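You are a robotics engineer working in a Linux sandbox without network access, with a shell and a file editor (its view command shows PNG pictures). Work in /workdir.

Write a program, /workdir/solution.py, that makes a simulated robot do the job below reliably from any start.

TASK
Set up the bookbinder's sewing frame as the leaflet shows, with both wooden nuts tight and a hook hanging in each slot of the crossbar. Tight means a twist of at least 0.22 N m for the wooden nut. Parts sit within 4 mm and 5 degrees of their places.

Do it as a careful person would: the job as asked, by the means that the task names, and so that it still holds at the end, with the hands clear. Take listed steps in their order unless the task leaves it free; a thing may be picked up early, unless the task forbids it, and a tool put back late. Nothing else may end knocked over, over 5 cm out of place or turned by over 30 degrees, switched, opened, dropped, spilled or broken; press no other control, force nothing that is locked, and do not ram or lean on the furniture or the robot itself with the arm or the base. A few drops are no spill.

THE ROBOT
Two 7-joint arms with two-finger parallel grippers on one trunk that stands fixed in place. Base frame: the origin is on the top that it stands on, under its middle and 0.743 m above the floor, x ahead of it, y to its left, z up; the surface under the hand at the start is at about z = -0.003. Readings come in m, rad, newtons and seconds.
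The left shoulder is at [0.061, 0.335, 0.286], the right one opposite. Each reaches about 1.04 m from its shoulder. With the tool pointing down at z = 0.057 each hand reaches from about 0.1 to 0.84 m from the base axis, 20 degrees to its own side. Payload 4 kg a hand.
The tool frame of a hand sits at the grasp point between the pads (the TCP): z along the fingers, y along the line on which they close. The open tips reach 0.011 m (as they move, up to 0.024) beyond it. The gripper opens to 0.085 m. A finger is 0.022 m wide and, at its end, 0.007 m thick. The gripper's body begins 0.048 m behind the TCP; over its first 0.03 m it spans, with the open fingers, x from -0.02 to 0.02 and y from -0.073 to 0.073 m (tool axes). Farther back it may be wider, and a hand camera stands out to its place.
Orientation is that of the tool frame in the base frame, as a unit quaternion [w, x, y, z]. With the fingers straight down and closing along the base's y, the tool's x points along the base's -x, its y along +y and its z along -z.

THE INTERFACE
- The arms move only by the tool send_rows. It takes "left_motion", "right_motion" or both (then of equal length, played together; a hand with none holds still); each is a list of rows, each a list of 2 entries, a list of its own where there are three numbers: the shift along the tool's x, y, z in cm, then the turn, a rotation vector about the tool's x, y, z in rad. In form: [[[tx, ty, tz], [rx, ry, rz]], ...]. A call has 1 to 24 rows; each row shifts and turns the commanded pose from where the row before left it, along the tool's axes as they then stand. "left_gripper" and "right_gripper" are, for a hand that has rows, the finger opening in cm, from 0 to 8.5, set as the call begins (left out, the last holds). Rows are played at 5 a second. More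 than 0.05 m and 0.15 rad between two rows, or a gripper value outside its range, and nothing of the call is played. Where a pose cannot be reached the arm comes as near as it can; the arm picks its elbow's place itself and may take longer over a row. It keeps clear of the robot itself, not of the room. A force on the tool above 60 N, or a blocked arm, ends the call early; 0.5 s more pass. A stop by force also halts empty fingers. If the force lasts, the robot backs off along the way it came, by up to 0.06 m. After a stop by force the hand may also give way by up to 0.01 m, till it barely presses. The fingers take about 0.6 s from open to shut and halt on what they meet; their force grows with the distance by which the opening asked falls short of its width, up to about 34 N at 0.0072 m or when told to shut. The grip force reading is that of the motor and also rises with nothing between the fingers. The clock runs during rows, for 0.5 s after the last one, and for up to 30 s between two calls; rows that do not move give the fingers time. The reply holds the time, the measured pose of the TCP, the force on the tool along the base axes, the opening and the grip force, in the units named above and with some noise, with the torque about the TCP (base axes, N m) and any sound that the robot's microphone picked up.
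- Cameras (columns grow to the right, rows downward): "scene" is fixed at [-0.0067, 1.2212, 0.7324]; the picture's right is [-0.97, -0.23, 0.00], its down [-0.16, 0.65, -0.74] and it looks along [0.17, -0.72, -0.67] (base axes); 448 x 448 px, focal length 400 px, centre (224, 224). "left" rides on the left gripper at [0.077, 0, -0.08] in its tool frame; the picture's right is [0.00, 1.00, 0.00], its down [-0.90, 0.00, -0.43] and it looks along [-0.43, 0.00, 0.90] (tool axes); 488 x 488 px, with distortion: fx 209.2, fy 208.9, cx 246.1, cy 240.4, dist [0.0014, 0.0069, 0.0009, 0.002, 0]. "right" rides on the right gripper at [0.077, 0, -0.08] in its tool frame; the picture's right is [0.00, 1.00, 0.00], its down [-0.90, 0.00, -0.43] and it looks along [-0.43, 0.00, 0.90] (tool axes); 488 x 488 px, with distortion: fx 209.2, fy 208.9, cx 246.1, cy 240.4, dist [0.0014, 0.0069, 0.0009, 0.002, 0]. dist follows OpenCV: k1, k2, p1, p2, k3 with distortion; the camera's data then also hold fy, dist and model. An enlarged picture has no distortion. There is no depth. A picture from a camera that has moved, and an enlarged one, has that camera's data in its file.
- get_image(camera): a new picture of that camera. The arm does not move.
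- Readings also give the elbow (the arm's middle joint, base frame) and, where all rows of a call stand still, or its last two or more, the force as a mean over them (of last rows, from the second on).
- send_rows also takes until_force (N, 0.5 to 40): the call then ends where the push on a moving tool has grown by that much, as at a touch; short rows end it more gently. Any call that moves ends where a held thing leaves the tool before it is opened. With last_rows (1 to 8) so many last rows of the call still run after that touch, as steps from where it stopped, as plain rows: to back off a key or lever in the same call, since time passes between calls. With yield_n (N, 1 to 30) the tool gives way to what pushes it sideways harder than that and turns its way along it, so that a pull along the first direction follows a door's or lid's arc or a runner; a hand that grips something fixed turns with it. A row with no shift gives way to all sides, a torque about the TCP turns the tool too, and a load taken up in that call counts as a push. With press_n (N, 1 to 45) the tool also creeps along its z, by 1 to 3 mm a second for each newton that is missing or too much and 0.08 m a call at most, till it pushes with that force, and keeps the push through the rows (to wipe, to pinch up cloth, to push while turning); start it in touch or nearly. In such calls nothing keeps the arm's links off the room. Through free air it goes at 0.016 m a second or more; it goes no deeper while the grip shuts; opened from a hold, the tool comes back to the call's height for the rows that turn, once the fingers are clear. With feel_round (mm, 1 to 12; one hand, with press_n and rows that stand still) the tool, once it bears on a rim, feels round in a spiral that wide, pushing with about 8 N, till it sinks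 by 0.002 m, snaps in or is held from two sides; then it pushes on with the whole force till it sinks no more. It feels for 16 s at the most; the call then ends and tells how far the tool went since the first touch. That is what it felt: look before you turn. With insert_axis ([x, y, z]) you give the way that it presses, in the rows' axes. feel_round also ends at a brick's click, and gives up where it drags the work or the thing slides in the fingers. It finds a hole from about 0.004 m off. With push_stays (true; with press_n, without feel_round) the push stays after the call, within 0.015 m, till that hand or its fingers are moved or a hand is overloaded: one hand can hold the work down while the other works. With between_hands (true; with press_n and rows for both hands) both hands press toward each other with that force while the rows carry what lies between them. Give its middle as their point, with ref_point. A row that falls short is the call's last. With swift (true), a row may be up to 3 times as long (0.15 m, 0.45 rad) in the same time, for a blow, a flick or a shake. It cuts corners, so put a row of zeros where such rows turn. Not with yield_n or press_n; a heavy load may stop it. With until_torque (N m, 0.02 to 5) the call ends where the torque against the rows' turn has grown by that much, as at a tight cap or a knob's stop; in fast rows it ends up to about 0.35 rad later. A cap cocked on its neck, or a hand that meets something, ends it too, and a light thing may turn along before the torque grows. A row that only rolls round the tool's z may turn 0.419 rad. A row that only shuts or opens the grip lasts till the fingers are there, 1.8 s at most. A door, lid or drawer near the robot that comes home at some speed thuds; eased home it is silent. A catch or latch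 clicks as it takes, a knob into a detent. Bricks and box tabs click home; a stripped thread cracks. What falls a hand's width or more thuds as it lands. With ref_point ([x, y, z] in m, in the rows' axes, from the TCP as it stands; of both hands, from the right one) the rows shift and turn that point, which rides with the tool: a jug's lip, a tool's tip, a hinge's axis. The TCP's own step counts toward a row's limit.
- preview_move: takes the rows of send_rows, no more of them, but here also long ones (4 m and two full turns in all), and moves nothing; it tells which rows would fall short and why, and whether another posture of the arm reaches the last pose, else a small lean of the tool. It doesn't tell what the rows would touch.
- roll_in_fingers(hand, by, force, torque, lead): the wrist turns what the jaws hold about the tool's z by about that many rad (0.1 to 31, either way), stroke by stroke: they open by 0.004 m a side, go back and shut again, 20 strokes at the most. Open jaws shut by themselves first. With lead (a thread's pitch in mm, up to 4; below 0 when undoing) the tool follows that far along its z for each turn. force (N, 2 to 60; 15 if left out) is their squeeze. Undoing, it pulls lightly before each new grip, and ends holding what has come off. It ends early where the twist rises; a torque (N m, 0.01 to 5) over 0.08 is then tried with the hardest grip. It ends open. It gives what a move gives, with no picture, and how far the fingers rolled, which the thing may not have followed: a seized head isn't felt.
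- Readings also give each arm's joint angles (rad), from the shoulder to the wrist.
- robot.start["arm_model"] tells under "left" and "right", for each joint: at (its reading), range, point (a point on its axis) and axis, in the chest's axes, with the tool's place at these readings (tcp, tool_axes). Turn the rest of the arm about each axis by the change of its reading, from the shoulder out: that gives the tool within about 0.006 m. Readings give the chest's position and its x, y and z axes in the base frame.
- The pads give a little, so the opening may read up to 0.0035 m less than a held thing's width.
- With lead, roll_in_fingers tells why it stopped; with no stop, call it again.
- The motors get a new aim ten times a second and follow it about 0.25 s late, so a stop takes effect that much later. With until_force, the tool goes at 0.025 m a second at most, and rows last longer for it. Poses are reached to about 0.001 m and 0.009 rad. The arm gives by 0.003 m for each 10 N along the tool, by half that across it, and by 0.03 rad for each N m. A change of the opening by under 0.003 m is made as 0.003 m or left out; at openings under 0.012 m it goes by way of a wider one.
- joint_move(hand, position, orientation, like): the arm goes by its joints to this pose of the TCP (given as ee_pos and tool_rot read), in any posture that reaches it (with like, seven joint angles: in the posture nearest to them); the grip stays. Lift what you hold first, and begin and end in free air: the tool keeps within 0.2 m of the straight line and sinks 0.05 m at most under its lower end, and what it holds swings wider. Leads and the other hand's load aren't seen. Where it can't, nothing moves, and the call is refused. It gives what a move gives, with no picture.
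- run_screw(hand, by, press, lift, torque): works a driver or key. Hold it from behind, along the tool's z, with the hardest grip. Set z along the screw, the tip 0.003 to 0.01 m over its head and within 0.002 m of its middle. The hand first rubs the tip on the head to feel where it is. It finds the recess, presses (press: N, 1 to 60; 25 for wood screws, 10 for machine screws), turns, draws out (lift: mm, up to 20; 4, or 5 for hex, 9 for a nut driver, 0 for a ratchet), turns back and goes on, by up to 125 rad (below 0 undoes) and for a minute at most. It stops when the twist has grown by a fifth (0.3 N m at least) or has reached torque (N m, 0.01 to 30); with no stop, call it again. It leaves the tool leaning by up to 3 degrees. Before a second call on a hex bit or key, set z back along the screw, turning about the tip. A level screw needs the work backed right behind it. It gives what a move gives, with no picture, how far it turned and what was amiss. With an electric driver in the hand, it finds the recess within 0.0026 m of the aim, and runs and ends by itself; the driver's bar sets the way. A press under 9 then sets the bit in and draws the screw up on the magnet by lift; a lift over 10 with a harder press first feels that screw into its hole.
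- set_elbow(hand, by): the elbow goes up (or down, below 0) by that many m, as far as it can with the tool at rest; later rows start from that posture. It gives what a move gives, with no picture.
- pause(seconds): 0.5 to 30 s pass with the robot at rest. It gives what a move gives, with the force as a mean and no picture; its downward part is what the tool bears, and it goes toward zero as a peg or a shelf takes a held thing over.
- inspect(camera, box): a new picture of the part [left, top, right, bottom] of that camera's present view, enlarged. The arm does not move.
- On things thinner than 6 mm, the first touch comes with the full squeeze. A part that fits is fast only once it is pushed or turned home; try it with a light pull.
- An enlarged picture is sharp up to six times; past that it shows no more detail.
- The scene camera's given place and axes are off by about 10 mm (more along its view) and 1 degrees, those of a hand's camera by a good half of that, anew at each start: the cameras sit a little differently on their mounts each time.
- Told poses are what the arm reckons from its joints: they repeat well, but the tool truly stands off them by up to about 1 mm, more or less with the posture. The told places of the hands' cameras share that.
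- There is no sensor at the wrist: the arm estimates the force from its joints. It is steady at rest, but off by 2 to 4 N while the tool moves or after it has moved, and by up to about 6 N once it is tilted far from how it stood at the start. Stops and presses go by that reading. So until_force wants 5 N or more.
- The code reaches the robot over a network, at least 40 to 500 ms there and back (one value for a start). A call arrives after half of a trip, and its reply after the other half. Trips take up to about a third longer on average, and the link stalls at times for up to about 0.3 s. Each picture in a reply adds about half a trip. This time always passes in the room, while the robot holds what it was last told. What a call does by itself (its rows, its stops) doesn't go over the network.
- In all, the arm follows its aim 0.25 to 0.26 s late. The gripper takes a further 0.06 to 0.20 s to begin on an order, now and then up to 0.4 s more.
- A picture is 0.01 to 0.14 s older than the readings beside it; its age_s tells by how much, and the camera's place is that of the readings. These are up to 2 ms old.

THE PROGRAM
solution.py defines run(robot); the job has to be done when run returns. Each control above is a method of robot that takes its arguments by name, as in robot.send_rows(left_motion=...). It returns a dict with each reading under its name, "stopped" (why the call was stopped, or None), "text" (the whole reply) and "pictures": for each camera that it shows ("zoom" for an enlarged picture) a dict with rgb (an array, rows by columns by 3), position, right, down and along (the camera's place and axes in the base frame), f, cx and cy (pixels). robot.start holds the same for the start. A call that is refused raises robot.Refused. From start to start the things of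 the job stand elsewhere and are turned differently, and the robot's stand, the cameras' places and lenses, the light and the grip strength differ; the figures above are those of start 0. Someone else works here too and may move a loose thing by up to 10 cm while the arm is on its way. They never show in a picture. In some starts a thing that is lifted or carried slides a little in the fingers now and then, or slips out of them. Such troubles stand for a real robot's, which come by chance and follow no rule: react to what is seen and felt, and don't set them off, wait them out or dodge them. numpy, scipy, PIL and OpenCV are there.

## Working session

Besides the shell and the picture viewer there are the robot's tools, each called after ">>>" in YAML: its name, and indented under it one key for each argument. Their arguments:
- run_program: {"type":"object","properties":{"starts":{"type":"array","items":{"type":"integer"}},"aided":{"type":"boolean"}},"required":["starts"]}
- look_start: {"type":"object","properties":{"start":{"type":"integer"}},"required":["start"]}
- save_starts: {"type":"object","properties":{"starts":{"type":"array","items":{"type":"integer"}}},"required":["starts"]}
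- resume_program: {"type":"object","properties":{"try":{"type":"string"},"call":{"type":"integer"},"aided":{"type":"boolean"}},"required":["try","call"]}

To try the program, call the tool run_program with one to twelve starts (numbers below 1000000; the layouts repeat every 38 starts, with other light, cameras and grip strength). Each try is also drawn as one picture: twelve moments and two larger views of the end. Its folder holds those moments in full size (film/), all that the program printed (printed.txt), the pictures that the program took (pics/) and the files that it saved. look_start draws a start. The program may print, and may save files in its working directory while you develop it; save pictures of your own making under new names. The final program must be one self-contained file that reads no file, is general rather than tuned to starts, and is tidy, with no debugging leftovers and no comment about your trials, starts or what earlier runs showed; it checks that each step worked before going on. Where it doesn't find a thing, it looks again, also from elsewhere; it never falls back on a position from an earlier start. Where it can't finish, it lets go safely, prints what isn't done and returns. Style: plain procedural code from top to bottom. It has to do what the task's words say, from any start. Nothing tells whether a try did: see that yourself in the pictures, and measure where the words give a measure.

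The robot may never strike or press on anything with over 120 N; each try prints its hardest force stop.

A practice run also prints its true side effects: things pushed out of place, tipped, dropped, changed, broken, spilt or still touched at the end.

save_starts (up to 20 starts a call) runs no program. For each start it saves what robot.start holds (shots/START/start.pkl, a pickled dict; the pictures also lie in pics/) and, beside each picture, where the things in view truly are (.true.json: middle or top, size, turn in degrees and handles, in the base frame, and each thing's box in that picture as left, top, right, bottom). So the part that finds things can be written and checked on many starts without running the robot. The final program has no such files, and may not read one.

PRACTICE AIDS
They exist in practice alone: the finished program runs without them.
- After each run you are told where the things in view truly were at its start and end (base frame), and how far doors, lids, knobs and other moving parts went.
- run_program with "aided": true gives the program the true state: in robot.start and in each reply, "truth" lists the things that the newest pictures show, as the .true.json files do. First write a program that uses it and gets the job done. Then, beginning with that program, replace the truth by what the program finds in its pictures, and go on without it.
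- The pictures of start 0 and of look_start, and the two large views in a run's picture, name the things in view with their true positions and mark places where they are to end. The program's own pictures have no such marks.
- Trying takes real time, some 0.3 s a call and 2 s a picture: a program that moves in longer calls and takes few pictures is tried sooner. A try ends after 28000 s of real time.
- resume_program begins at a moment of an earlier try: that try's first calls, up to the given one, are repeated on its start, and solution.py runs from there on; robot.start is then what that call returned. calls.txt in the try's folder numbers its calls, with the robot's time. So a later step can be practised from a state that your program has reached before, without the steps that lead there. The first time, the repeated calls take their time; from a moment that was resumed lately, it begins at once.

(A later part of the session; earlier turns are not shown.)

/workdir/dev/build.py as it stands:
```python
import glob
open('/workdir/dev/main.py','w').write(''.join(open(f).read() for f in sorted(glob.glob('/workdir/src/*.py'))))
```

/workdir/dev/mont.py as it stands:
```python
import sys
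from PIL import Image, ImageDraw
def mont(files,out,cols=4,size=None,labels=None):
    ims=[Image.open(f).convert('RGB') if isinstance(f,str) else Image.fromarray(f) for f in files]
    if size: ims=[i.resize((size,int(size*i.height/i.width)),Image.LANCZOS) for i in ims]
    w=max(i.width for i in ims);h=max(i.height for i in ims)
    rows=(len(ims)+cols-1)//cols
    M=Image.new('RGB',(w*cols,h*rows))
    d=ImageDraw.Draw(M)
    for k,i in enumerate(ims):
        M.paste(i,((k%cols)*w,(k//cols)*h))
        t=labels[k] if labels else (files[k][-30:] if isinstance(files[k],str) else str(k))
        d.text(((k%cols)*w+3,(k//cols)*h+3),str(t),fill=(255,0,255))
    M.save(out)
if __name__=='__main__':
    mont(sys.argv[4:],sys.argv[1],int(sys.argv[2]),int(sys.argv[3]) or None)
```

```bash
cd /workdir; cat src/c_parts.py; cat dev/wrap.py; cat dev/sol_drop.py; cat dev/lg.sh; ls; ls runs 2>/dev/null | tail -20
```

```text
# ---------------------------------------------------------------- the parts' shapes, at their nominal size

def line(start, end, radius=0.0):
    """Edge points (position, direction, radius); with a radius, the edge is one flank of a rod."""
    start, way = np.array(start, float), np.subtract(end, start)
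    count = int(np.clip(norm(way) / 0.003, 3, 8) + norm(way) / 0.02)
    spots = start + way * np.linspace(0.12, 0.88, count)[:, None]
    return np.c_[spots, np.tile([*unit(way), radius], (count, 1))]


def rod(radius, bottom, top):
    return np.vstack([line((0, 0, bottom), (0, 0, top), side * radius) for side in (1, -1)])


def ring(radius, z, x=0.0, count=24):
    axes = turn("z", np.arange(count) * 2 * np.pi / count)
    return np.c_[radius * axes[:, :3, 0] + [x, 0, z], axes[:, :3, 1], np.zeros(count)]


def oblong(half_x, half_y, z, x=0.0, y=0.0):
    corners = [(x + i * half_x, y + j * half_y, z) for i, j in ((1, 1), (-1, 1), (-1, -1), (1, -1))]
    return np.vstack([line(corners[k - 1], corners[k]) for k in range(4)])


POST_X, SLOT_X = (-0.135, 0.135), (-0.063, 0.0, 0.063)
PITCH = 0.002
BED_HEIGHT, TENON, SHOULDER_HEIGHT, UPRIGHT_HEIGHT, BAR_HEIGHT, STAND_HEIGHT = 0.034, 0.026, 0.177, 0.213, 0.02, 0.075

# Origins: the middle of the bed's slot, on its top; the underside of a hook's knob; else the middle of the underside.
EDGES = {
    "bed": np.vstack([oblong(0.1695, 0.0945, -0.0015, y=-0.049), oblong(0.104, 0.0037, -0.001)]
                     + [oblong(0.0102, 0.0102, -0.0012, x) for x in POST_X]),
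    "upright": np.vstack([rod(0.012, 0.04, 0.164), rod(0.007, 0.178, 0.2), ring(0.017, TENON), ring(0.017, 0.034),
                          ring(0.016, 0.17), ring(0.016, SHOULDER_HEIGHT), ring(0.007, SHOULDER_HEIGHT, count=12),
                          ring(0.004, UPRIGHT_HEIGHT, count=12)]),
    "tenon": np.vstack([oblong(0.0101, 0.0101, 0.001)]
                       + [line((x, y, 0), (x, y, 0.02)) for x, y in grid([-0.0101, 0.0101], [-0.0101, 0.0101])]),
    "crossbar": np.vstack([oblong(0.16, 0.0169, BAR_HEIGHT - 0.0015)] + [ring(0.0076, BAR_HEIGHT, x) for x in POST_X]
                          + [oblong(0.0118, 0.0028, BAR_HEIGHT - 0.0012, x) for x in SLOT_X]
                          + [line((x, y, z), (x + 0.04, y, z))
                             for x, y, z in grid([-0.16, 0.12], [-0.0169, 0.0169], [BAR_HEIGHT - 0.0015])]),
    "chamfers": np.vstack([oblong(0.0132, 0.0042, BAR_HEIGHT, x) for x in SLOT_X]),
    "nut": np.vstack([ring(0.0072, 0), ring(0.0198, 0.0008), rod(0.0198, 0, 0.018), ring(0.0198, 0.0172),
                      ring(0.018, 0.0185), ring(0.0156, 0.0222)]),
    "hook": np.vstack([ring(0.009, 0), ring(0.008, 0.015), rod(0.0095, 0, 0.014)]),
    "rail": np.vstack([line((-0.035, y, -0.0005), (0.035, y, -0.0005)) for y in (-0.0158, 0.0158)]),
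    "shank": rod(0.0016, -0.031, 0),
}
# The middle line of a hook's wire, from the shank round the bow, which opens toward -x.
WIRE = np.vstack([[0, 0, -0.02], [0, 0, -0.0326], 0.00745 * turn("y", np.linspace(-0.85, 3.38, 12))[:, :3, 0] + [0, 0, -0.0434]])
WIRE_THICKNESS = 0.0032
RAIL = grid(np.linspace(-0.03, 0.03, 7), [-0.01, 0, 0.01], [-0.008])  # the stand's rail under a hook
# Solid pieces on a part's z axis: bottom, top, half length, half width (0 for a round piece).
SOLIDS = {
    "bed": [],
    "upright": [(0.001, TENON, 0.0101, 0.0101), (TENON, 0.034, 0.017, 0), (0.034, 0.17, 0.012, 0),
                (0.17, SHOULDER_HEIGHT, 0.016, 0), (SHOULDER_HEIGHT, 0.21, 0.007, 0), (0.21, UPRIGHT_HEIGHT, 0.004, 0)],
    "crossbar": [(0, BAR_HEIGHT - 0.0015, 0.16, 0.017)],
    "nut": [(0, 0.0175, 0.0198, 0), (0.0175, 0.0222, 0.0156, 0)],
    "hook": [(0, 0.0135, 0.009, 0), (0.0135, 0.015, 0.008, 0)],
}
BALLS = {
    "bed": np.zeros((0, 4)),
    "upright": np.array([[0, 0, z, 0.016] for z in np.linspace(0.016, 0.176, 9)] + [[0, 0, 0.204, 0.009]]),
    "crossbar": np.array([[x, 0, 0.005, 0.018] for x in np.linspace(-0.145, 0.145, 15)]),
    "nut": np.array([[0, 0, 0.01, 0.02]]),
    "hook": np.array([[0, 0, z, 0.011] for z in (0.007, -0.018, -0.042)]),
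}
MIDDLE = {"upright": 0.106, "crossbar": 0.01, "nut": 0.011, "hook": 0.007}  # of a part's bulk, on its z axis
RADIUS = {"upright": 0.0165, "nut": 0.0198, "hook": 0.0095}


def sized(pose):
    """A pose that is given at the nominal size, at the size of this kit."""
    return pose * [1, 1, 1, 0] + shift(*np.moveaxis(pose[..., :3, 3] * job.scale, -1, 0)) * [0, 0, 0, 1]


def stands(pose):
    return pose[..., 2, 2] > 0.7


def lies(pose):
    return abs(pose[2, 2]) <= 0.7


def new_part(kind, pose):
    return SimpleNamespace(kind=kind, pose=pose, in_hand=None, width=None, seat=None, done=False, fallen=False, tried=[], setbacks=0)


def middle_of(part):
    return (part.pose @ shift(z=MIDDLE[part.kind] * job.scale))[:3, 3]


def part_balls(part):
    return moved(part.pose, BALLS[part.kind] * job.scale)


def hides(kind, pose, eye, points, slack):
    """Which of points a part, grown by slack, hides from eye."""
    start = apply(inv(pose), points) / job.scale
    way = apply(inv(pose), eye[None]) / job.scale - start + 1e-9
    hidden = np.zeros(len(points), bool)
    for bottom, top, length, width in SOLIDS[kind]:
        box = np.array([[-length, -(width or length), bottom], [length, width or length, top]]) + [[-slack], [slack]]
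        shares = (box[:, None] - start) / way
        enter, leave = np.maximum(shares.min(0).max(-1), 0), np.minimum(shares.max(0).min(-1), 1)
        nearest = np.clip(-(start * way)[:, :2].sum(1) / (way[:, :2] ** 2).sum(1), enter, leave)
        hidden |= (enter < leave) & ((width > 0) | (norm((start + way * nearest[:, None])[:, :2], axis=1) < length + slack))
    return hidden


# ---------------------------------------------------------------- measuring a part

OFFSETS = np.linspace(-2, 2, 65)
SLOPE = cv2.getGaussianKernel(13, 2)[:, 0] * np.arange(-6, 7) / 0.8
FAINT = 0.01  # the squared step in log colour at which an edge counts half
STIFFNESS = 0.02
STARTS = 100


def outline(picture, pose, edges):
    """Where edges lie as seen from a picture: points, their directions, the ways across them and a pixel's size."""
    centres = apply(pose, edges[:, :3] * job.scale)
    along = edges[:, 3:6] @ np.swapaxes(pose[..., :3, :3], -1, -2)
    sight = centres - picture.pose[:3, 3]
    across = unit(np.cross(along, sight))
    pixel = np.abs(sight @ picture.pose[:3, 2])[..., None] / picture.focal[0]
    return centres + across * edges[:, 6:] * job.scale, along, across, pixel


def in_sight(picture, part, points):
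    pixels, in_gap = project(picture, points), np.abs(apply(inv(picture.tool), points)[:, 1]) < picture.opening / 2
    free = np.where(in_gap, sample(picture.past_palm, pixels), sample(picture.free, pixels)) > 0
    for other in job.parts:
        if other is not part and not (part.seat and other is part.seat.base):
            pose = picture.tool @ other.in_hand if other is job.held[picture.hand] else other.pose
            free &= ~hides(other.kind, pose, picture.pose[:3, 3], points, 0.001)
    return free & ~hides(part.kind, part.pose, picture.pose[:3, 3], points, -0.0003)


def edge_profiles(part, pictures, edges, reach, axes):
    """The contrast along a line across each edge point, and how far each way of moving the part moves the point on it."""
    strengths, rates = [np.zeros((0, len(OFFSETS)))], [np.zeros((0, 8))]
    for picture in pictures:
        seen = in_sight(picture, part, outline(picture, part.pose, edges)[0])
        points, along, across, pixel = outline(picture, part.pose, edges[seen])
        width = np.maximum(reach, 2.5 * pixel)
        patch = (points[:, None, None] + (across * width)[:, None, None] * OFFSETS[:, None, None]
                 + (along * np.maximum(pixel, 0.0003))[:, None, None] * np.arange(-2, 3)[:, None])
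        profiles = log_colours(picture, project(picture, patch)).mean(2)
        strengths.append((correlate1d(profiles, SLOPE, axis=1, mode="nearest") ** 2).sum(-1))
        arms = points - part.pose[:3, 3]
        rates.append(np.c_[across @ axes[:3, :3], np.cross(points - axes[:3, 3], across) @ axes[:3, :3],
                           np.cross(arms, across) @ part.pose[:3, 2], (arms * across).sum(1)] / width)
    return np.vstack(strengths), np.vstack(rates)


def fit(part, pictures, leeway, reaches, names, axes=None):
    """Moves a part until its edges lie on those in the pictures; returns the share of them that is there.

    leeway holds how far it may be off: three shifts and three turns along axes (by default the base frame's, set
    at the part), a turn about its own axis, and its size. The edges with these names are sought within each of
    reaches in turn.
    """
    axes = shift(*part.pose[:3, 3]) if axes is None else axes
    edges, random, travelled = np.vstack([EDGES[name] for name in names]), np.random.default_rng(0), np.zeros(8)
    for reach in reaches:
        strength, rate = edge_profiles(part, pictures, edges, reach, axes)
        if len(rate) < 12:
            return 0.0
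        rate, stiffness = rate * leeway, STIFFNESS * len(rate)
        crests = strength / (strength + FAINT) * (strength == maximum_filter1d(strength, 3))
        steps = random.normal(size=(STARTS, 8)) * np.linspace(0, 1.5 * reach / reaches[0], STARTS)[:, None]
        for blur in np.geomspace(0.35, 0.12, 8):
            bell = np.exp(-0.5 * ((OFFSETS[:, None] - OFFSETS) / blur) ** 2)
            cells = np.arange(len(rate)), np.clip(np.round(16 * steps @ rate.T + 32), 0, 64).astype(int)
            weights, pulls = (crests @ bell)[cells], (crests * OFFSETS @ bell)[cells]
            normal = np.tensordot(weights, rate[:, :, None] * rate[:, None], 1) + np.eye(8) * stiffness * blur**2
            steps = np.linalg.solve(normal, (pulls @ rate - travelled * stiffness * blur**2)[..., None])[..., 0]
        step = steps[(weights.sum(1) - stiffness / 2 * ((travelled + steps) ** 2).sum(1)).argmax()]
        travelled += step
        part.pose = axes @ motion(step * leeway) @ inv(axes) @ part.pose @ turn("z", step[6] * leeway[6])
        job.scale *= 1 + step[7] * leeway[7]
    near = np.abs(OFFSETS - (rate @ step)[:, None]) < 0.3
    return ((strength * near).max(1) > 0.4 * (strength.max(1) + 0.002)).sum() / max(len(rate), 60)
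"""Development wrapper: runs dev/main.py, logs against the truth and saves what the fits saw."""
import sys,pickle,time,traceback,copy,os
import numpy as np
np.set_printoptions(precision=1,suppress=True,linewidth=200,legacy='1.25')
NAME={'bed':'sewing frame bed','upright':'frame upright','crossbar':'crossbar','nut':'wooden nut','hook':'tape hook'}
CENTRE={'bed':(0,-.049,-.017),'upright':(0,0,.1065),'crossbar':(0,0,.01),'nut':(0,0,.0125),'hook':(0,0,-.0193)}
STRIP=False
DROP={}
SEATDROP={}
ASIDE=0.
def go(robot,M,max_trouble=99,body=None):
    j=M.job; log=open('log.txt','w'); truth={'now':[],'all':[]}; recs=[]; t0=time.time()
    def L(*a): print('%6.1f'%j.reading.get('time',0),*a,file=log,flush=True)
    class Spy:
        start=robot.start; Refused=robot.Refused
        def __getattr__(s,name):
            f=getattr(robot,name)
            def g(**kw):
                if 'until_torque' in kw and max(j.reading[h+'_finger_force'] for h in M.SIDE)>41 and STRIP: kw['until_torque']=3
                try: r=f(**kw)
                except robot.Refused as e:
                    h=kw.get('hand'); L('REFUSED',name,e,h and j.reading[h+'_joint angles'],np.round(kw.get('like',0),2).tolist()); raise
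                if r.get('truth'):
                    truth['last']=r['truth']
                    for k,q in enumerate(M.parts_of('nut')):
                        near=[t for n in('wooden nut','frame upright') for t in r['truth'] if q.seat and t['name']==n and np.hypot(*(q.pose[:2,3]-t['centre'][:2]))<.01]
                        if len(near)==2 and truth.get(k)!=near[0]['yaw']: truth[k]=near[0]['yaw']; L('NUT',k,int(near[0]['yaw']),int(near[1]['yaw']),near[0]['centre'][2])
                if r.get('truth') and r.get('pictures'):
                    truth['now']=list(r['truth'])+(truth['now'] if name=='inspect' else [])
                    for t in r['truth']:
                        if not any(t['name']==u['name'] and np.allclose(t['centre'],u['centre'],atol=.003) for u in truth['all']): truth['all'].append(t)
                if name in('send_rows','joint_move','roll_in_fingers'):
                    h=kw.get('hand') or ('left' if 'left_motion' in kw else 'right')
                    extra=[l[:170] for l in r['text'].split('\n') if l and not l.startswith(('left_','right_','chest','time','left joints','right joints','stopped'))]
                    opts={k:v for k,v in kw.items() if k not in(h+'_motion','hand','position','orientation','like')}
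                    if r['stopped'] or extra or opts: print('%6.1f'%r['time'],'  ',name[:5],h[0],opts,'p',r[h+'_ee_pos'],'F',r[h+'_force'],'M',r[h+'_moment'],'w',r[h+'_grip_width'],(r['stopped'] or '').replace('the force on the tool changed by as much as was asked','force')[:200],extra or '',file=log,flush=True)
                return r
            return g
    np_=M.new_picture
    def new_picture(hand,data):
        p=np_(hand,data); p.data=dict(data,rgb=np.asarray(data['rgb'],np.uint8)); p.reading={k:v for k,v in j.reading.items() if k not in('pictures','text','truth')}; return p
    M.new_picture=new_picture
    def err(part):
        c=M.apply(part.pose,np.array([CENTRE[part.kind]])*j.scale)[0]; ts=[t for t in truth['now'] if t['name']==NAME[part.kind]] or [t for t in truth['all'] if t['name']==NAME[part.kind]]
        if not ts: return 'at %s'%(c*1000)
        t=min(ts,key=lambda t:np.linalg.norm(c-t['centre'])); sym={'upright':90,'nut':1,'hook':360 if part.pose[2,3]>.15 else 180}.get(part.kind,180); yaw=np.degrees(np.arctan2(part.pose[1,0],part.pose[0,0]))
        return 'at %s err %s yaw %.1f tilt %.1f/%s'%((c*1000).round(),(c-t['centre'])*1000,(yaw-t['yaw']+sym/2)%sym-sym/2,np.degrees(np.arccos(min(1,part.pose[2,2]))),t['tilt'])
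    def record(tag,part,before,pictures,support):
        L(tag,part.kind,'sup %.2f'%support,'moved',(part.pose-before)[:3,3]*1000,err(part))
        recs.append(1); pickle.dump([dict(tag=tag,kind=part.kind,before=before,after=part.pose,support=support,pictures=[(p.hand,p.data,p.reading) for p in pictures],truth=truth['now'],scale=j.scale,table=j.table,mount=dict(j.mount),others=[(q.kind,q.pose) for q in j.parts if q is not part],held={h:(q.kind,q.in_hand,q.pose) for h,q in j.held.items() if q and q is not part})],open('fits%03d.pkl'%len(recs),'wb'))
    me=M.measure
    def measure(part,poses,pictures,*a,**k):
        b=poses[0]; s=me(part,poses,pictures,*a,**k); record({'measure_held':'held','measure_base':'base'}.get(sys._getframe(1).f_code.co_name,'rest'),part,b,pictures,s); return s
    M.measure=measure
    ts=M.take_stock; su=M.suspects; surveys=[]
    def snapshot():
        snap=dict(raw=[(p.hand,p.data,p.reading) for p in j.pictures],depths=[p.depth for p in j.pictures],votes=list(j.votes),cloud=j.cloud,mount=dict(j.mount),known_free=j.known_free,reading=j.pictures[-1].reading if j.pictures else None,truth=list(truth['all']),scale=j.scale,table=j.table,parts=[(q.kind,q.pose) for q in j.parts])
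        pickle.dump(snap,open('survey%s.pkl'%(len(surveys) or ''),'wb')); surveys.append(1); truth['now']=[]
    def take_stock():
        snapshot(); ts(); L('stock scale %.4f table %.1f'%(j.scale,j.table*1000),'bed',err(j.bed))
        for p in j.parts: L('  found',p.kind,err(p))
    def suspects(kind):
        snapshot(); r=su(kind)
        for p,poses in [e for e in r if M.is_wanted(e[0])][:3]: L('  suspect',len(surveys)-1,kind,len(poses),err(p))
        return r
    M.take_stock=take_stock; M.suspects=suspects
    sv=M.survey
    def survey(*a): truth['all'].clear(); sv(*a)
    M.survey=survey; states=[]
    def state():
        pickle.dump({k:v for k,v in vars(j).items() if k not in('robot','pictures','first_pictures','reading')}|dict(reading={k:v for k,v in j.reading.items() if k!='pictures'}),open('state%d.pkl'%len(states),'wb')); states.append(1); return len(states)-1
    def traced(name,show=lambda r:''):
        f=getattr(M,name)
        def g(*a,**k):
            name in('lower','let_nut_go','plan_turning','greatest_twist') or L('>',name,*[x if isinstance(x,str) else getattr(x,'kind','') for x in a])
            try: r=f(*a,**k)
            except M.Trouble as e: L('!!',name,e,'state',state()); raise
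            if show(r): L('<',name,show(r))
            return r
        setattr(M,name,g)
    for n in('survey','put_down','tighten','seek','set_aside','spare_seat','look_at','set_true','reach_for','drag_out'): traced(n)
    M.FINISH.update(nut=M.tighten,hook=M.set_true); mb=M.measure_bow
    def measure_bow(part,pictures):
        b=part.pose; mb(part,pictures)
        if part.seat and pictures: record('side',part,b,pictures,1)
    M.measure_bow=measure_bow
    traced('pick_up',lambda h:'%s tilt %.0f'%(h,np.degrees(M.tilt_of(j.aim[h])))); traced('lower',lambda r:'short %.1f'%(r*1000))
    traced('plan_turning',lambda r:'%s tilt %.0f n %d'%(r[0],np.degrees(M.tilt_of(r[1][0])),len(r[1])))
    traced('plan_drag',lambda r:'%.1f %s tilt %.0f way %s'%(r[0],r[1],np.degrees(M.tilt_of(r[2])),r[3][:2,3]*1000))
    traced('let_nut_go',lambda r:'%.2f'%r); traced('greatest_twist',lambda r:'%.2f'%r)
    sw=M.swing; rnd=np.random.default_rng(int(1e4*robot.start['left_ee_pos'][0])+len(DROP))
    def swing(hand,*a):
        sw(hand,*a); p=j.held[hand]
        if p and DROP.get(p.kind,0)>0 and rnd.random()<.4:
            DROP[p.kind]-=1; L('TEST DROP',p.kind,p.pose[:3,3]*1000); j.robot.send_rows(**{hand+'_motion':[M.STILL],hand+'_gripper':8.5}); M.set_grip(hand,0)
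    M.swing=swing
    lo=M.lower
    def lower(hand,seat,goal):
        p=j.held[hand]
        if seat.base and SEATDROP.get(p.kind,0)>0:
            SEATDROP[p.kind]-=1; M.slide(hand,M.shift(*rnd.uniform(-ASIDE,ASIDE,2),seat.entry+rnd.uniform(.02,.05))@goal@np.linalg.inv(p.in_hand),.015)
            L('TEST DROP',p.kind,p.pose[:3,3]*1000); j.robot.send_rows(**{hand+'_motion':[M.STILL],hand+'_gripper':8.5}); M.lose(p); raise M.Trouble('test drop of the '+p.kind)
        return lo(hand,seat,goal)
    M.lower=lower
    bo=M.back_off; count=[]
    def back_off(*a):
        count.append(1)
        if len(count)>max_trouble: raise KeyboardInterrupt
        return bo(*a)
    M.back_off=back_off
    try: body(Spy(),L,truth,recs,record) if body else M.run(Spy())
    except KeyboardInterrupt: print('stopped by the wrapper')
    except Exception: traceback.print_exc(file=log); print(traceback.format_exc()[-400:])
    if truth['now']: import fin; L('FINAL',fin.report(truth['now']))
    state(); L('end; real %.0f s, cpu %.0f s, %d MB'%(time.time()-t0,time.process_time(),__import__('resource').getrusage(0).ru_maxrss/1024))
import sys; sys.path.insert(0,'/workdir/dev')
import main as M, wrap, builtins
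def run(robot):
    wrap.DROP={'upright':3,'crossbar':2,'nut':3,'hook':4}
    def tighten(nut): nut.done=True
    M.tighten=tighten; row=[]
    def quiet(*a):
        s=' '.join(map(str,a))
        if 'slipped' in s: row.clear(); return
        row.append(s); builtins.print(s)
        if len(row)>4: raise KeyboardInterrupt
    M.print=quiet
    wrap.go(robot,M,max_trouble=30)
#!/bin/bash
# lg.sh run from to [all]
awk -v a=$2 -v b=$3 '$1>=a && $1<=b' /workdir/runs/$1/log.txt | { [ -n "$4" ] && cat || grep -v "send_"; } | sed -E "s/ moved \[[^]]*\]//; s/stopped in row ([0-9]+) \([a-z ]*\)/stop \1/; s/; the commanded pose.*//; s/([0-9]\.[0-9]{4})[0-9]+/\1/g; s/  +/ /g" | cut -c1-170
dev
pics
runs
shots
solution.py
src
src_bak1
start0
042_start165
043_start13
044_start168
044_start169
044_start170
044_start171
044_start172
044_start173
044_start174
044_start175
044_start176
044_start177
044_start178
044_start179
045_start180
045_start181
045_start182
045_start183
045_start184
045_start185
```

```bash
cd /workdir; cat src/b_see.py
```

```text
# ---------------------------------------------------------------- pictures

def new_picture(hand, data):
    told = shift(*data["position"])
    told[:3, :3] = Rotation.from_matrix(np.column_stack([data["right"], data["down"], data["along"]])).as_matrix()
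    rgb = np.asarray(data["rgb"], np.uint8)
    picture = SimpleNamespace(
        hand=hand, told=told, pose=told @ job.mount[hand], rgb=rgb, size=len(rgb),
        focal=np.array([data["f"], data.get("fy", data["f"])]), centre=np.array([data["cx"], data["cy"]]) - 0.5,
        distortion=data.get("dist", [0] * 5), tool=tool_now(hand), aim=job.aim[hand], opening=opening_now(hand))
    mask_fingers(picture)
    return picture


def sight_lines(picture, step=1):
    """Unit vectors in the camera's frame through the middles of squares of step by step pixels."""
    pixels = np.indices((picture.size // step,) * 2).T * step + (step - 1) / 2
    return unit(np.dstack([(pixels - picture.centre) / picture.focal, np.ones(pixels.shape[:2])]))


def clear_of(picture, balls, margin):
    """Marks the pixels that look past these balls (x, y, z, radius)."""
    centres = apply(inv(picture.pose), balls[:, :3])
    clear = (centres**2).sum(1) - (sight_lines(picture, 4) @ centres.T) ** 2 > (balls[:, 3] + margin) ** 2
    return np.pad(cv2.resize(np.uint8(clear.all(-1)), (picture.size,) * 2)[3:-3, 3:-3], 3)


def mask_fingers(picture):
    """Marks the pixels that look past the whole hand, and those that look past its palm."""
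    balls = moved(picture.tool, finger_balls(picture.opening))
    picture.free, picture.past_palm = clear_of(picture, balls, 0.002), clear_of(picture, balls[-1:], 0.002)


def snap(hand):
    return new_picture(hand, job.robot.get_image(camera=hand)["pictures"][hand])


def look(hand, balls):
    """A picture and an enlargement of each of these balls (x, y, z, radius), taken once the arm has settled."""
    job.reading = job.robot.pause(seconds=0.5)
    pictures = [snap(hand)]
    for ball in np.array(balls):
        wide = pictures[0]
        half = np.clip(wide.focal[0] * ball[3] / max(apply(inv(wide.pose), ball[None, :3])[0, 2], 0.02), wide.size / 12, wide.size / 3)
        middle = np.clip(project(wide, ball[:3]), half, wide.size - half)
        reply = job.robot.inspect(camera=hand, box=np.r_[middle - half, middle + half].round().astype(int).tolist())
        pictures.append(new_picture(hand, reply["pictures"]["zoom"]))
    return pictures


def project(picture, points):
    local = (points - picture.pose[:3, 3]) @ picture.pose[:3, :3]
    x, y = np.moveaxis(local[..., :2] / np.maximum(local[..., 2:], 1e-3), -1, 0)
    k1, k2, p1, p2, k3 = picture.distortion
    r = np.minimum(x * x + y * y, 4)
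    gain = 1 + r * (k1 + r * (k2 + r * k3))
    bent = np.stack([x * gain + 2 * p1 * x * y + p2 * (r + 2 * x * x), y * gain + 2 * p2 * x * y + p1 * (r + 2 * y * y)], -1)
    return np.clip(bent * picture.focal + picture.centre, -9999, 9999).astype(np.float32)


def sample(image, pixels):
    """The image's values at pixels, of any shape; zero outside it."""
    flat = pixels.reshape(-1, 2)
    padded = np.pad(flat, ((0, 512 - len(flat) % 512), (0, 0))).reshape(-1, 512, 2)
    values = cv2.remap(image, padded, None, cv2.INTER_LINEAR).reshape(-1, *image.shape[2:])
    return values[:len(flat)].reshape(pixels.shape[:-1] + image.shape[2:])


def log_colours(picture, pixels=None):
    """The logarithm of the colours, which makes contrasts alike in light and shade."""
    return np.log((picture.rgb if pixels is None else sample(picture.rgb, pixels)) + np.float32(12))


def plane(xs, ys, z):
    return np.stack(np.broadcast_arrays(xs[:, None], ys, z), -1)


def texture(picture, points):
    """The fine detail that the picture shows at a 2-D array of points, and where it shows them."""
    pixels = project(picture, points)
    grey = cv2.remap(log_colours(picture).mean(2), pixels, None, cv2.INTER_LINEAR, borderMode=cv2.BORDER_REPLICATE)
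    grey = cv2.GaussianBlur(grey, (0, 0), 0.7)
    free = cv2.erode(sample(picture.free, pixels), np.ones((7, 7)))
    return np.clip(128 + 350 * (grey - cv2.GaussianBlur(grey, (0, 0), 5)), 0, 255).astype(np.uint8), free


def calibrate(hand, pictures):
    """Finds how the camera sits on the hand: rays to the same feature from two pictures have to meet."""
    middle, span = np.mean([picture.told[:2, 3] for picture in pictures], 0), np.arange(-0.7, 0.7, 0.002)
    sift = cv2.SIFT_create(1200, contrastThreshold=0.02, enable_precise_upscale=True)
    features = []
    for picture in pictures:
        keys, looks = sift.detectAndCompute(*texture(picture, plane(middle[0] + span, middle[1] + span, 0.0)))
        if len(keys) > 10:
            spots = np.array([[*(middle + span[0] + 0.002 * np.array(key.pt[::-1])), 0] for key in keys])
            features.append((picture.told, spots, unit(apply(inv(picture.pose), spots)), looks))
    pairs = []
    for i, (pose_a, spots_a, rays_a, looks_a) in enumerate(features):
        for pose_b, spots_b, rays_b, looks_b in features[:i]:
            if norm(pose_a[:3, 3] - pose_b[:3, 3]) > 0.03:
                pairs += [(pose_a, pose_b, rays_a[best.queryIdx], rays_b[best.trainIdx])
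                          for best, second in cv2.BFMatcher().knnMatch(looks_a, looks_b, k=2)
                          if best.distance < 0.75 * second.distance
                          and norm(spots_a[best.queryIdx] - spots_b[best.trainIdx]) < 0.08]
    if len(pairs) < 60:
        raise Trouble(f"the {hand} camera sees too little to be calibrated")
    poses_a, poses_b, rays_a, rays_b = map(np.array, zip(*pairs))

    def misses(step, tolerance):
        a, b = poses_a @ motion(step), poses_b @ motion(step)
        base = unit(b[:, :3, 3] - a[:, :3, 3])
        ray_a, ray_b = np.einsum("nij,nj->ni", a[:, :3, :3], rays_a), np.einsum("nij,nj->ni", b[:, :3, :3], rays_b)
        spread = np.hypot(norm(np.cross(base, ray_a), axis=1), norm(np.cross(base, ray_b), axis=1))
        return np.r_[(np.cross(ray_a, ray_b) * base).sum(1) / spread / tolerance, step / 0.02]

    step = np.zeros(6)
    for tolerance in (0.005, 0.001):
        step = least_squares(misses, step, args=(tolerance,), loss="cauchy", x_scale=0.01).x
    job.mount[hand] = motion(step)
    for picture in pictures:
        picture.pose = picture.told @ job.mount[hand]
        mask_fingers(picture)


# ---------------------------------------------------------------- the map of the table

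def stereo(first, second, focal=200, half=300):
    """The points that two pictures agree on."""
    base = second.pose[:3, 3] - first.pose[:3, 3]
    across = unit(base)
    down = unit(across * across[2] - [0, 0, 1])
    span = np.arange(-half, half) / focal
    rays = down + span[:, None, None] * np.cross(down, across) + span[:, None] * across
    (left, left_free), (right, right_free) = (texture(p, p.pose[:3, 3] + rays) for p in (first, second))
    most = 16 * int(focal * norm(base) / 0.15 / 16 + 1)
    matcher = cv2.StereoSGBM_create(0, most, 7, P1=400, P2=2500, disp12MaxDiff=1, uniquenessRatio=15,
                                    speckleWindowSize=150, speckleRange=1)
    disparity = matcher.compute(*(np.pad(np.where(free, image, 128), ((0, 0), (most, 0)), constant_values=128)
                                  for image, free in ((left, left_free), (right, right_free))))[:, most:] / 16
    rows, columns = np.indices(disparity.shape)
    partners = np.dstack([columns - disparity, rows]).astype(np.float32)
    a, b = left - np.float32(128), sample(right, partners) - np.float32(128)
    likeness = cv2.blur(a * b, (9, 9)) / np.sqrt(cv2.blur(a * a, (9, 9)) * cv2.blur(b * b, (9, 9)) + 1)
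    good = (disparity > 3) & (left_free > 0) & (sample(right_free, partners) > 0) & (likeness > 0.6)
    return first.pose[:3, 3] + rays[good] * (focal * norm(base) / disparity[good, None])


def add_to_map(picture):
    """Pairs a picture with its nearest forerunners and notes the voxels that they show."""
    apart = [norm(picture.pose[:2, 3] - other.pose[:2, 3]) for other in job.pictures]
    arms = np.vstack([arm_balls(hand, joints_now(hand), WIDE_OPEN, load_balls(hand)) for hand in SIDE] + [TRUNK_BALLS])
    depth = np.full((picture.size // 4,) * 2, 9, np.float32)
    for k in [k for k in np.argsort(apart) if 0.06 < apart[k] < 0.24][:3]:
        points = stereo(picture, job.pictures[k])
        column, row = (project(picture, points) / 4).astype(int).T
        np.minimum.at(depth, (row, column), norm(points - picture.pose[:3, 3], axis=1))
        voxels = np.unique(np.round(points / VOXEL).astype(np.int16), axis=0)
        on_robot = (norm(voxels[:, None] * VOXEL - arms[:, :3], axis=-1) < arms[:, 3] + 0.035).any(1)
        job.votes.append(voxels[~on_robot])
    picture.depth = cv2.erode(depth % 9, np.ones((2, 2)))
    job.pictures.append(picture)


def rebuild_map():
    """A voxel counts if two pairs saw it and few pictures saw through it; the room ends where the table does."""
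    voxels, votes = np.unique(np.vstack(job.votes), axis=0, return_counts=True)
    points, votes = voxels[votes > 1] * VOXEL, votes[votes > 1]
    seen_through = sum(sample(picture.depth, project(picture, points) / 4 - 0.5)
                       > norm(points - picture.pose[:3, 3], axis=1) + 0.04 for picture in job.pictures)
    points = points[seen_through < votes / 2]
    points = points[cKDTree(points).query(points, 8)[0][:, -1] < 0.025]
    on_part = cKDTree(np.vstack(job.erased)).query(points)[0] < 0.036
    rails = [apply(hook.pose, RAIL * job.scale) for hook in parts_of("hook") if stands(hook.pose) and not hook.seat]
    points = np.vstack([points[~on_part | (points[:, 2] < job.table + 0.012)], *rails])
    height = points[:, 2] - job.table
    job.cloud = points
    level = np.median(height[cKDTree(points[:, :2]).query(points[:, :2], 25)[1]], 1)
    job.obstacles = cKDTree(points[(height > 0.045) | (np.minimum(height, level) > 0.018)])
    job.ground = cKDTree(points[(np.abs(height) < 0.016) & (level < 0.018), :2])
    job.room = ConvexHull(np.vstack([job.known_free, job.ground.data])).equations


def first_look(hand):
    """Rolls and tilts the hand above where it starts, which calibrates its camera and begins the map."""
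    azimuth, radius = polar(hand, job.aim[hand])
    radius, way = min(radius, 0.48), np.sign(-joints_now(hand)[6])
    views = [(0, roll * way, 0) for roll in (2.4, 1.2, 0, -1.2, -2.4)]
    views += [(-0.09, -2.1 * way, -0.45), (-0.06, -1.57 * way, -0.3), (-0.1, -1.0 * way, 0.45), (-0.12, -1.57 * way, 0)]
    pictures = []
    for nearer, roll, tilt in views:
        swing(hand, posture(hand, station(hand, azimuth, radius + nearer, SURVEY_HEIGHT, roll, tilt)))
        pictures.append(snap(hand))
    calibrate(hand, pictures)
    for picture in pictures:
        add_to_map(picture)
    rebuild_map()


def sweep(hand, spot, reach):
    """Takes pictures from high above every free stretch of the table within reach of spot.

    Later sweeps go to the places of the first, so that the pictures can be compared; after two in vain, elsewhere.
    """
    sideways = np.copysign(1.57 - 0.6 * ((job.in_vain + 1) // 3 % 3), -joints_now(hand)[6])
    poses = np.array([station(hand, azimuth, radius, SURVEY_HEIGHT, roll, tilt)
                      for radius, roll, tilt in ((0.3, sideways, 0), (0.44, sideways, 0), (0.6, 0, 0.45))
                      for azimuth in np.arange(-0.9, 1.7, 0.07 / radius)])
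    if job.first_pictures and job.in_vain % 3 < 2:
        poses = np.array([old.aim for old in job.first_pictures if old.hand == hand])
    while len(poses):
        eyes = (poses @ CAMERA)[:, :2, 3]
        fresh = cKDTree([(9, 9)] + [picture.pose[:2, 3] for picture in job.pictures]).query(eyes)[0] > 0.12
        wanted = fresh & (job.ground.query(eyes)[0] < 0.12) & (norm(eyes - spot, axis=1) < reach)
        wanted &= crowding(hand, posture(hand, poses), WIDE_OPEN, 0.09, both_arms=False) < 0.3
        if not wanted.any():
            break
        k = np.where(wanted, norm(posture(hand, poses) - joints_now(hand), axis=1), np.inf).argmin()
        park(OTHER[hand])
        if find_way(hand, poses[k]):
            travel(hand, poses[k])
            add_to_map(snap(hand))
            rebuild_map()
        poses = np.delete(poses, k, 0)


def survey(spot=(0, 0), reach=9.0):
    """Maps the table within reach of spot anew; the first time, the cameras are calibrated too."""
    if job.first_pictures:
        job.votes, job.pictures = [np.round(job.cloud / VOXEL).astype(np.int16)] * 4, []
        job.erased = [np.zeros((0, 3))] + [part_balls(part)[:, :3] for part in job.parts]
    else:
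        for hand in SIDE:
            slide(hand, shift(z=SURVEY_HEIGHT - job.aim[hand][2, 3]) @ job.aim[hand], 0.04)
        for hand in SIDE:
            first_look(hand)
    for hand in sorted(SIDE, key=lambda hand: norm(job.aim[hand][:2, 3] - spot)) if job.first_pictures else SIDE:
        sweep(hand, spot, reach)
    job.in_vain, job.first_pictures = job.in_vain + 1, job.first_pictures or job.pictures


def begin(robot):
    job.robot, job.reading = robot, robot.start
    job.aim = {hand: tool_now(hand) for hand in SIDE}
    job.mount = {hand: np.eye(4) for hand in SIDE}
    job.held = {hand: None for hand in SIDE}
    job.parts, job.pictures, job.votes, job.erased = [], [], [], [np.zeros((0, 3))]
    job.table, job.scale, job.in_vain, job.random = 0.0, 1.0, 0, np.random.default_rng(0)
    job.bed, job.bed_missed, job.doubts, job.lost_at = None, False, [], None
    job.parked = {hand: False for hand in SIDE}
    job.dead_ends = {hand: [] for hand in SIDE}
    job.first_pictures, job.first_places = [], np.zeros((0, 4))
    around = turn("z", np.arange(8) * np.pi / 4)[:, :2, 0]
    job.known_free = np.vstack([job.aim[hand][:2, 3] + 0.15 * around for hand in SIDE]
                               + [SHOULDER[hand][:2] + [-0.15, 0] + 0.3 * around for hand in SIDE])
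```

```bash
cd /workdir; for s in 180 181 185; do echo == $s; cat runs/045_start$s/printed.txt | head -20; grep -n '!!' runs/045_start$s/log.txt | tail -8 | cut -c1-160; done; cat dev/off.py; cat dev/t7.py; cat dev/resume.py
```

```text
== 180
Trouble: the fingers met something on their way to the nut
Trouble: the fingers met something on their way to the nut
Trouble: the fingers met something on their way to the nut
Trouble: the fingers met something on their way to the nut
Trouble: the fingers met something on their way to the nut
stopped by the wrapper
84: 558.4 !! put_down the upright slipped out of the fingers state 2
125: 794.8 !! put_down the crossbar slipped out of the fingers state 3
181:1067.3 !! put_down the nut slipped out of the fingers state 4
197:1183.5 !! pick_up the fingers met something on their way to the nut state 5
205:1219.7 !! pick_up the fingers met something on their way to the nut state 6
213:1273.2 !! pick_up the fingers met something on their way to the nut state 7
221:1320.2 !! pick_up the fingers met something on their way to the nut state 8
229:1367.5 !! pick_up the fingers met something on their way to the nut state 9
== 181
Trouble: the fingers met something on their way to the crossbar
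Trouble: the fingers met something on their way to the crossbar
Trouble: the fingers met something on their way to the crossbar
Trouble: the fingers met something on their way to the crossbar
Trouble: the fingers met something on their way to the crossbar
stopped by the wrapper
38: 272.6 !! put_down the upright slipped out of the fingers state 0
77: 472.0 !! put_down the crossbar slipped out of the fingers state 1
99: 616.3 !! put_down the crossbar slipped out of the fingers state 2
114: 738.2 !! pick_up the fingers met something on their way to the crossbar state 3
121: 763.0 !! pick_up the fingers met something on their way to the crossbar state 4
128: 781.6 !! pick_up the fingers met something on their way to the crossbar state 5
135: 813.1 !! pick_up the fingers met something on their way to the crossbar state 6
142: 841.5 !! pick_up the fingers met something on their way to the crossbar state 7
== 185
Trouble: the fingers missed the upright
Trouble: the fingers missed the upright
Trouble: one upright is not to be seen
Trouble: the upright does not go in
Trouble: the upright does not go in
Trouble: the upright does not go in
Trouble: the nut is not between the fingers
stopped by the wrapper
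84: 619.2 !! pick_up the fingers missed the upright state 3
99: 658.5 !! put_down the upright slipped out of the fingers state 4
123: 844.9 !! put_down the upright slipped out of the fingers state 5
140:1041.9 !! seek one upright is not to be seen state 6
202:1497.6 !! put_down the upright does not go in state 7
221:1587.4 !! put_down the upright does not go in state 8
256:1739.5 !! put_down the upright does not go in state 9
301:1939.4 !! pick_up the nut is not between the fingers state 10
import sys,os; sys.path.insert(0,'/workdir/dev'); os.system('python /workdir/dev/build.py')
import main as M, pickle, numpy as np, time, cv2, glob
from mont import mont
from truth import things
np.set_printoptions(precision=4,suppress=True,linewidth=200,legacy='1.25')
j=M.job
def load(run,n=''):
    d=pickle.load(open(f'/workdir/runs/{run}/survey{n}.pkl','rb')); j.snapshot=d
    class R: start=d['reading']
    M.begin(R); j.mount=d['mount']; j.votes=d['votes'] if 'depths' in d else []; j.cloud=d['cloud']; j.known_free=d['known_free']
    for hand,data,reading in d['raw']:
        j.reading=reading; p=M.new_picture(hand,data); p.rgb=data['rgb']
        if 'depths' in d: p.depth=d['depths'][len(j.pictures)]; j.pictures.append(p)
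        else: M.add_to_map(p)
    if 'depths' not in d:
        d['depths']=[p.depth for p in j.pictures]; d['votes']=j.votes; pickle.dump(d,open(f'/workdir/runs/{run}/survey.pkl','wb'))
    j.reading=d['reading']; M.rebuild_map()
    T=list(d['truth']); i=int(run.split('start')[1])%38
    for t in things(i if i!=9 else 47):
        if not any(t['name']==u['name'] and np.allclose(t['centre'][:2],u['centre'][:2],atol=.004) for u in T): T.append(t)
    return T
def topview(T=(),k=2):
    X=j.cloud; H=np.full((220,140),-1.,np.float32); i=np.round((X[:,1]+1)/.01).astype(int); c=np.round((X[:,0]+.3)/.01).astype(int); ok=(i>=0)&(c>=0)&(i<220)&(c<140)
    np.maximum.at(H,(i[ok],c[ok]),X[ok,2]); v=cv2.applyColorMap(np.clip((H+.05)*255/.35,0,255).astype(np.uint8),cv2.COLORMAP_TURBO)[...,::-1]*(H>-.5)[...,None]
    G=M.grid(np.arange(220)*.01-1,np.arange(140)*.01-.3)[:,::-1]; out=((G@j.room[:,:2].T+j.room[:,2]).max(1)>0).reshape(220,140); v[out&(H<-.5)]=70
    v=cv2.resize(v.astype(np.uint8),None,fx=k,fy=k,interpolation=0); px=lambda p:(int((p[0]+.305)*100*k),int((p[1]+1.005)*100*k))
    for t in T:
        if t['name'] in('wooden nut','frame upright','crossbar','tape hook'): cv2.circle(v,px(t['centre']),4,(255,255,255))
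    for p in j.pictures: cv2.circle(v,px(p.pose[:3,3]),1,(255,0,255),-1)
    return np.ascontiguousarray(v[::-1])
RUNS=sorted({int(f.split('/')[3].split('start')[1]):f.split('/')[3] for f in sorted(glob.glob('/workdir/runs/*/survey.pkl')) if f.split('/')[3]>'014'}.values(),key=lambda r:int(r.split('start')[1]))

NAME={'bed':'sewing frame bed','upright':'frame upright','crossbar':'crossbar','nut':'wooden nut','hook':'tape hook'}
def truepose(kind,t,s):
    c=np.array(t['centre']); T=M.shift(*c)@M.turn('z',np.radians(t['yaw']))
    if kind=='upright' and t['tilt']>45: T=T@M.turn('x',-np.pi/2)
    return T@M.shift(*(np.array({'bed':(0,.049,.017),'upright':(0,0,-.1065),'crossbar':(0,0,-.01),'nut':(0,0,-.0125),'hook':(0,0,.0193)}[kind])*s))
def tscale(T): b=[t for t in T if t['name']=='sewing frame bed'][0]; return b['size'][0]/.34,b['foot_top_z'][0]

def recs(run): return [r for f in sorted(glob.glob(f'/workdir/runs/{run}/fits*.pkl')) for r in pickle.load(open(f,'rb'))]
def setup(r):
    class R: start=r['pictures'][0][2]
    M.begin(R); j.mount=r['mount']; j.scale=r['scale']; j.table=r['table']; j.parts=[M.new_part(k,p) for k,p in r['others']]; pics=[]
    for h,d,rd in r['pictures']:
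        j.reading=rd; p=M.new_picture(h,d); p.rgb=d['rgb']; pics.append(p)
    for h,(k,ih,P) in r.get('held',{}).items():
        q=[q for q in j.parts if q.kind==k and np.allclose(q.pose,P)][0]; q.in_hand=ih; j.held[h]=q
    if r['tag']=='held':
        for p in pics: p.pose=pics[-1].tool@np.linalg.inv(p.tool)@p.pose; p.tool=pics[-1].tool
    return M.new_part(r['kind'],r['before']),pics
def true_of(r):
    ts=[t for t in r['truth'] if t['name']==NAME[r['kind']]]
    return min((truepose(r['kind'],t,r['scale']) for t in ts),key=lambda P:np.linalg.norm(P[:3,3]-r['after'][:3,3])) if ts else None
def draw(p,part,names,k=1.5,crop=None):
    im=cv2.resize(p.rgb,None,fx=k,fy=k,interpolation=cv2.INTER_CUBIC); E=np.vstack([M.EDGES[n] for n in names]); X=M.outline(p,part.pose,E)[0]; seen=M.in_sight(p,part,X)
    for u,s in zip((M.project(p,X)+.5)*k-.5,seen):
        if s: cv2.circle(im,(int(u[0]*16),int(u[1]*16)),18,(0,255,255),-1,cv2.LINE_AA,4)
    return im
def load2(run,n):
    """a later survey, with the first one's pictures"""
    load(run); first=j.pictures; T0=j.snapshot['truth']; s=pickle.load(open(f'/workdir/runs/{run}/survey1.pkl','rb'))['scale']
    ghosts=[M.new_part(k,truepose(k,t,s)) for t in load(run) for k in M.COUNT if t['name']==NAME[k]]
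    load(run,n); d=j.snapshot; j.first_pictures=first; j.scale,j.table=d['scale'],d['table']; j.parts=[M.new_part(k,p) for k,p in d['parts']]; j.in_vain=1
    j.first_places=np.vstack([M.part_balls(g) for g in ghosts]); j.erased+=[M.part_balls(p)[:,:3] for p in j.parts]; M.rebuild_map()
    j.bed=M.new_part('bed',truepose('bed',[t for t in T0 if t['name']==NAME['bed']][0],s))
    return d['truth']
def state(run,n):
    j.dead_ends={h:[] for h in M.SIDE}; vars(j).update(pickle.load(open(f'/workdir/runs/{run}/state{n}.pkl','rb'))); j.pictures=[]
from off import *
from scipy.spatial import cKDTree
def gaps(hand,tools,opening,part):
    q=M.posture(hand,tools); ok=np.minimum(q-M.JOINT_LOW,M.JOINT_HIGH-q).min(-1)>0
    B=M.arm_balls(hand,q,opening); c,r=B[...,:3],B[...,3]
    O=np.vstack([M.TRUNK_BALLS]+[M.part_balls(p) for p in j.parts if p is not part])
    g=np.stack([j.obstacles.query(c)[0]+.005-r,(np.linalg.norm(c[...,None,:]-O[:,:3],axis=-1)-O[:,3]).min(-1)-r,c[...,2]-j.table+.004-r,-(c[...,:2]@j.room[:,:2].T+j.room[:,2]).max(-1)-r],-1)
    g[~ok]=-9; return g
if __name__=='__main__':
  for run,n in [a.split(':') for a in sys.argv[1:]]:
    state(run,n); part=[p for p in j.parts if p.fallen and not p.seat][-1]; print(run,part.kind,M.middle_of(part),part.pose[:3,2],'in bed',M.apply(np.linalg.inv(j.bed.pose),M.part_balls(part)[[0,-1],:3]).round(3).tolist())
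    tools,costs=M.grasps(part.kind,part.pose); w=M.grip_width(part.kind,part.pose)
    tops=M.part_balls(part)[:,:3]+[0,0,.01]; A=M.grid(np.arange(len(tops)),np.arange(16)*np.pi/8,np.arange(-6,7)*.15)
    press=M.tool_over(tops[A[:,0].astype(int)],0,A[:,1],A[:,2])
    for hand in M.SIDE:
        for lab,T,o in(('grasp',tools,w+.016),('narrow',tools,w+.006),('press',press,0)):
            g=gaps(hand,T,o,part); m=g.min((1,2)); k=m.argmax(); print('  ',hand,lab,'best gap %.1f'%(m[k]*1000),'ball,what',np.unravel_index(g[k].argmin(),g[k].shape),'n ok',(m>-.004).sum(),'tilt %.2f'%M.tilt_of(T[k]))
"""Restores the job of an earlier wrapped try, for resume_program."""
import pickle, numpy as np
def restore(M,robot,run,n):
    j=M.job; d=pickle.load(open(f'/workdir/runs/{run}/survey.pkl','rb')); M.begin(robot); j.mount=d['mount']; first=[]
    for (hand,data,reading),depth in zip(d['raw'],d['depths']):
        j.reading=reading; p=M.new_picture(hand,data); p.depth=depth; p.aim=p.tool; first.append(p)
    vars(j).update(pickle.load(open(f'/workdir/runs/{run}/state{n}.pkl','rb')))
    j.robot,j.reading,j.first_pictures,j.pictures=robot,robot.start,first,list(first)
    j.aim={h:M.tool_now(h) for h in M.SIDE}
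def carry_on(M):
    M.back_off(); M.persist(M.next_step,40); M.persist(M.clear_hands,3)
```

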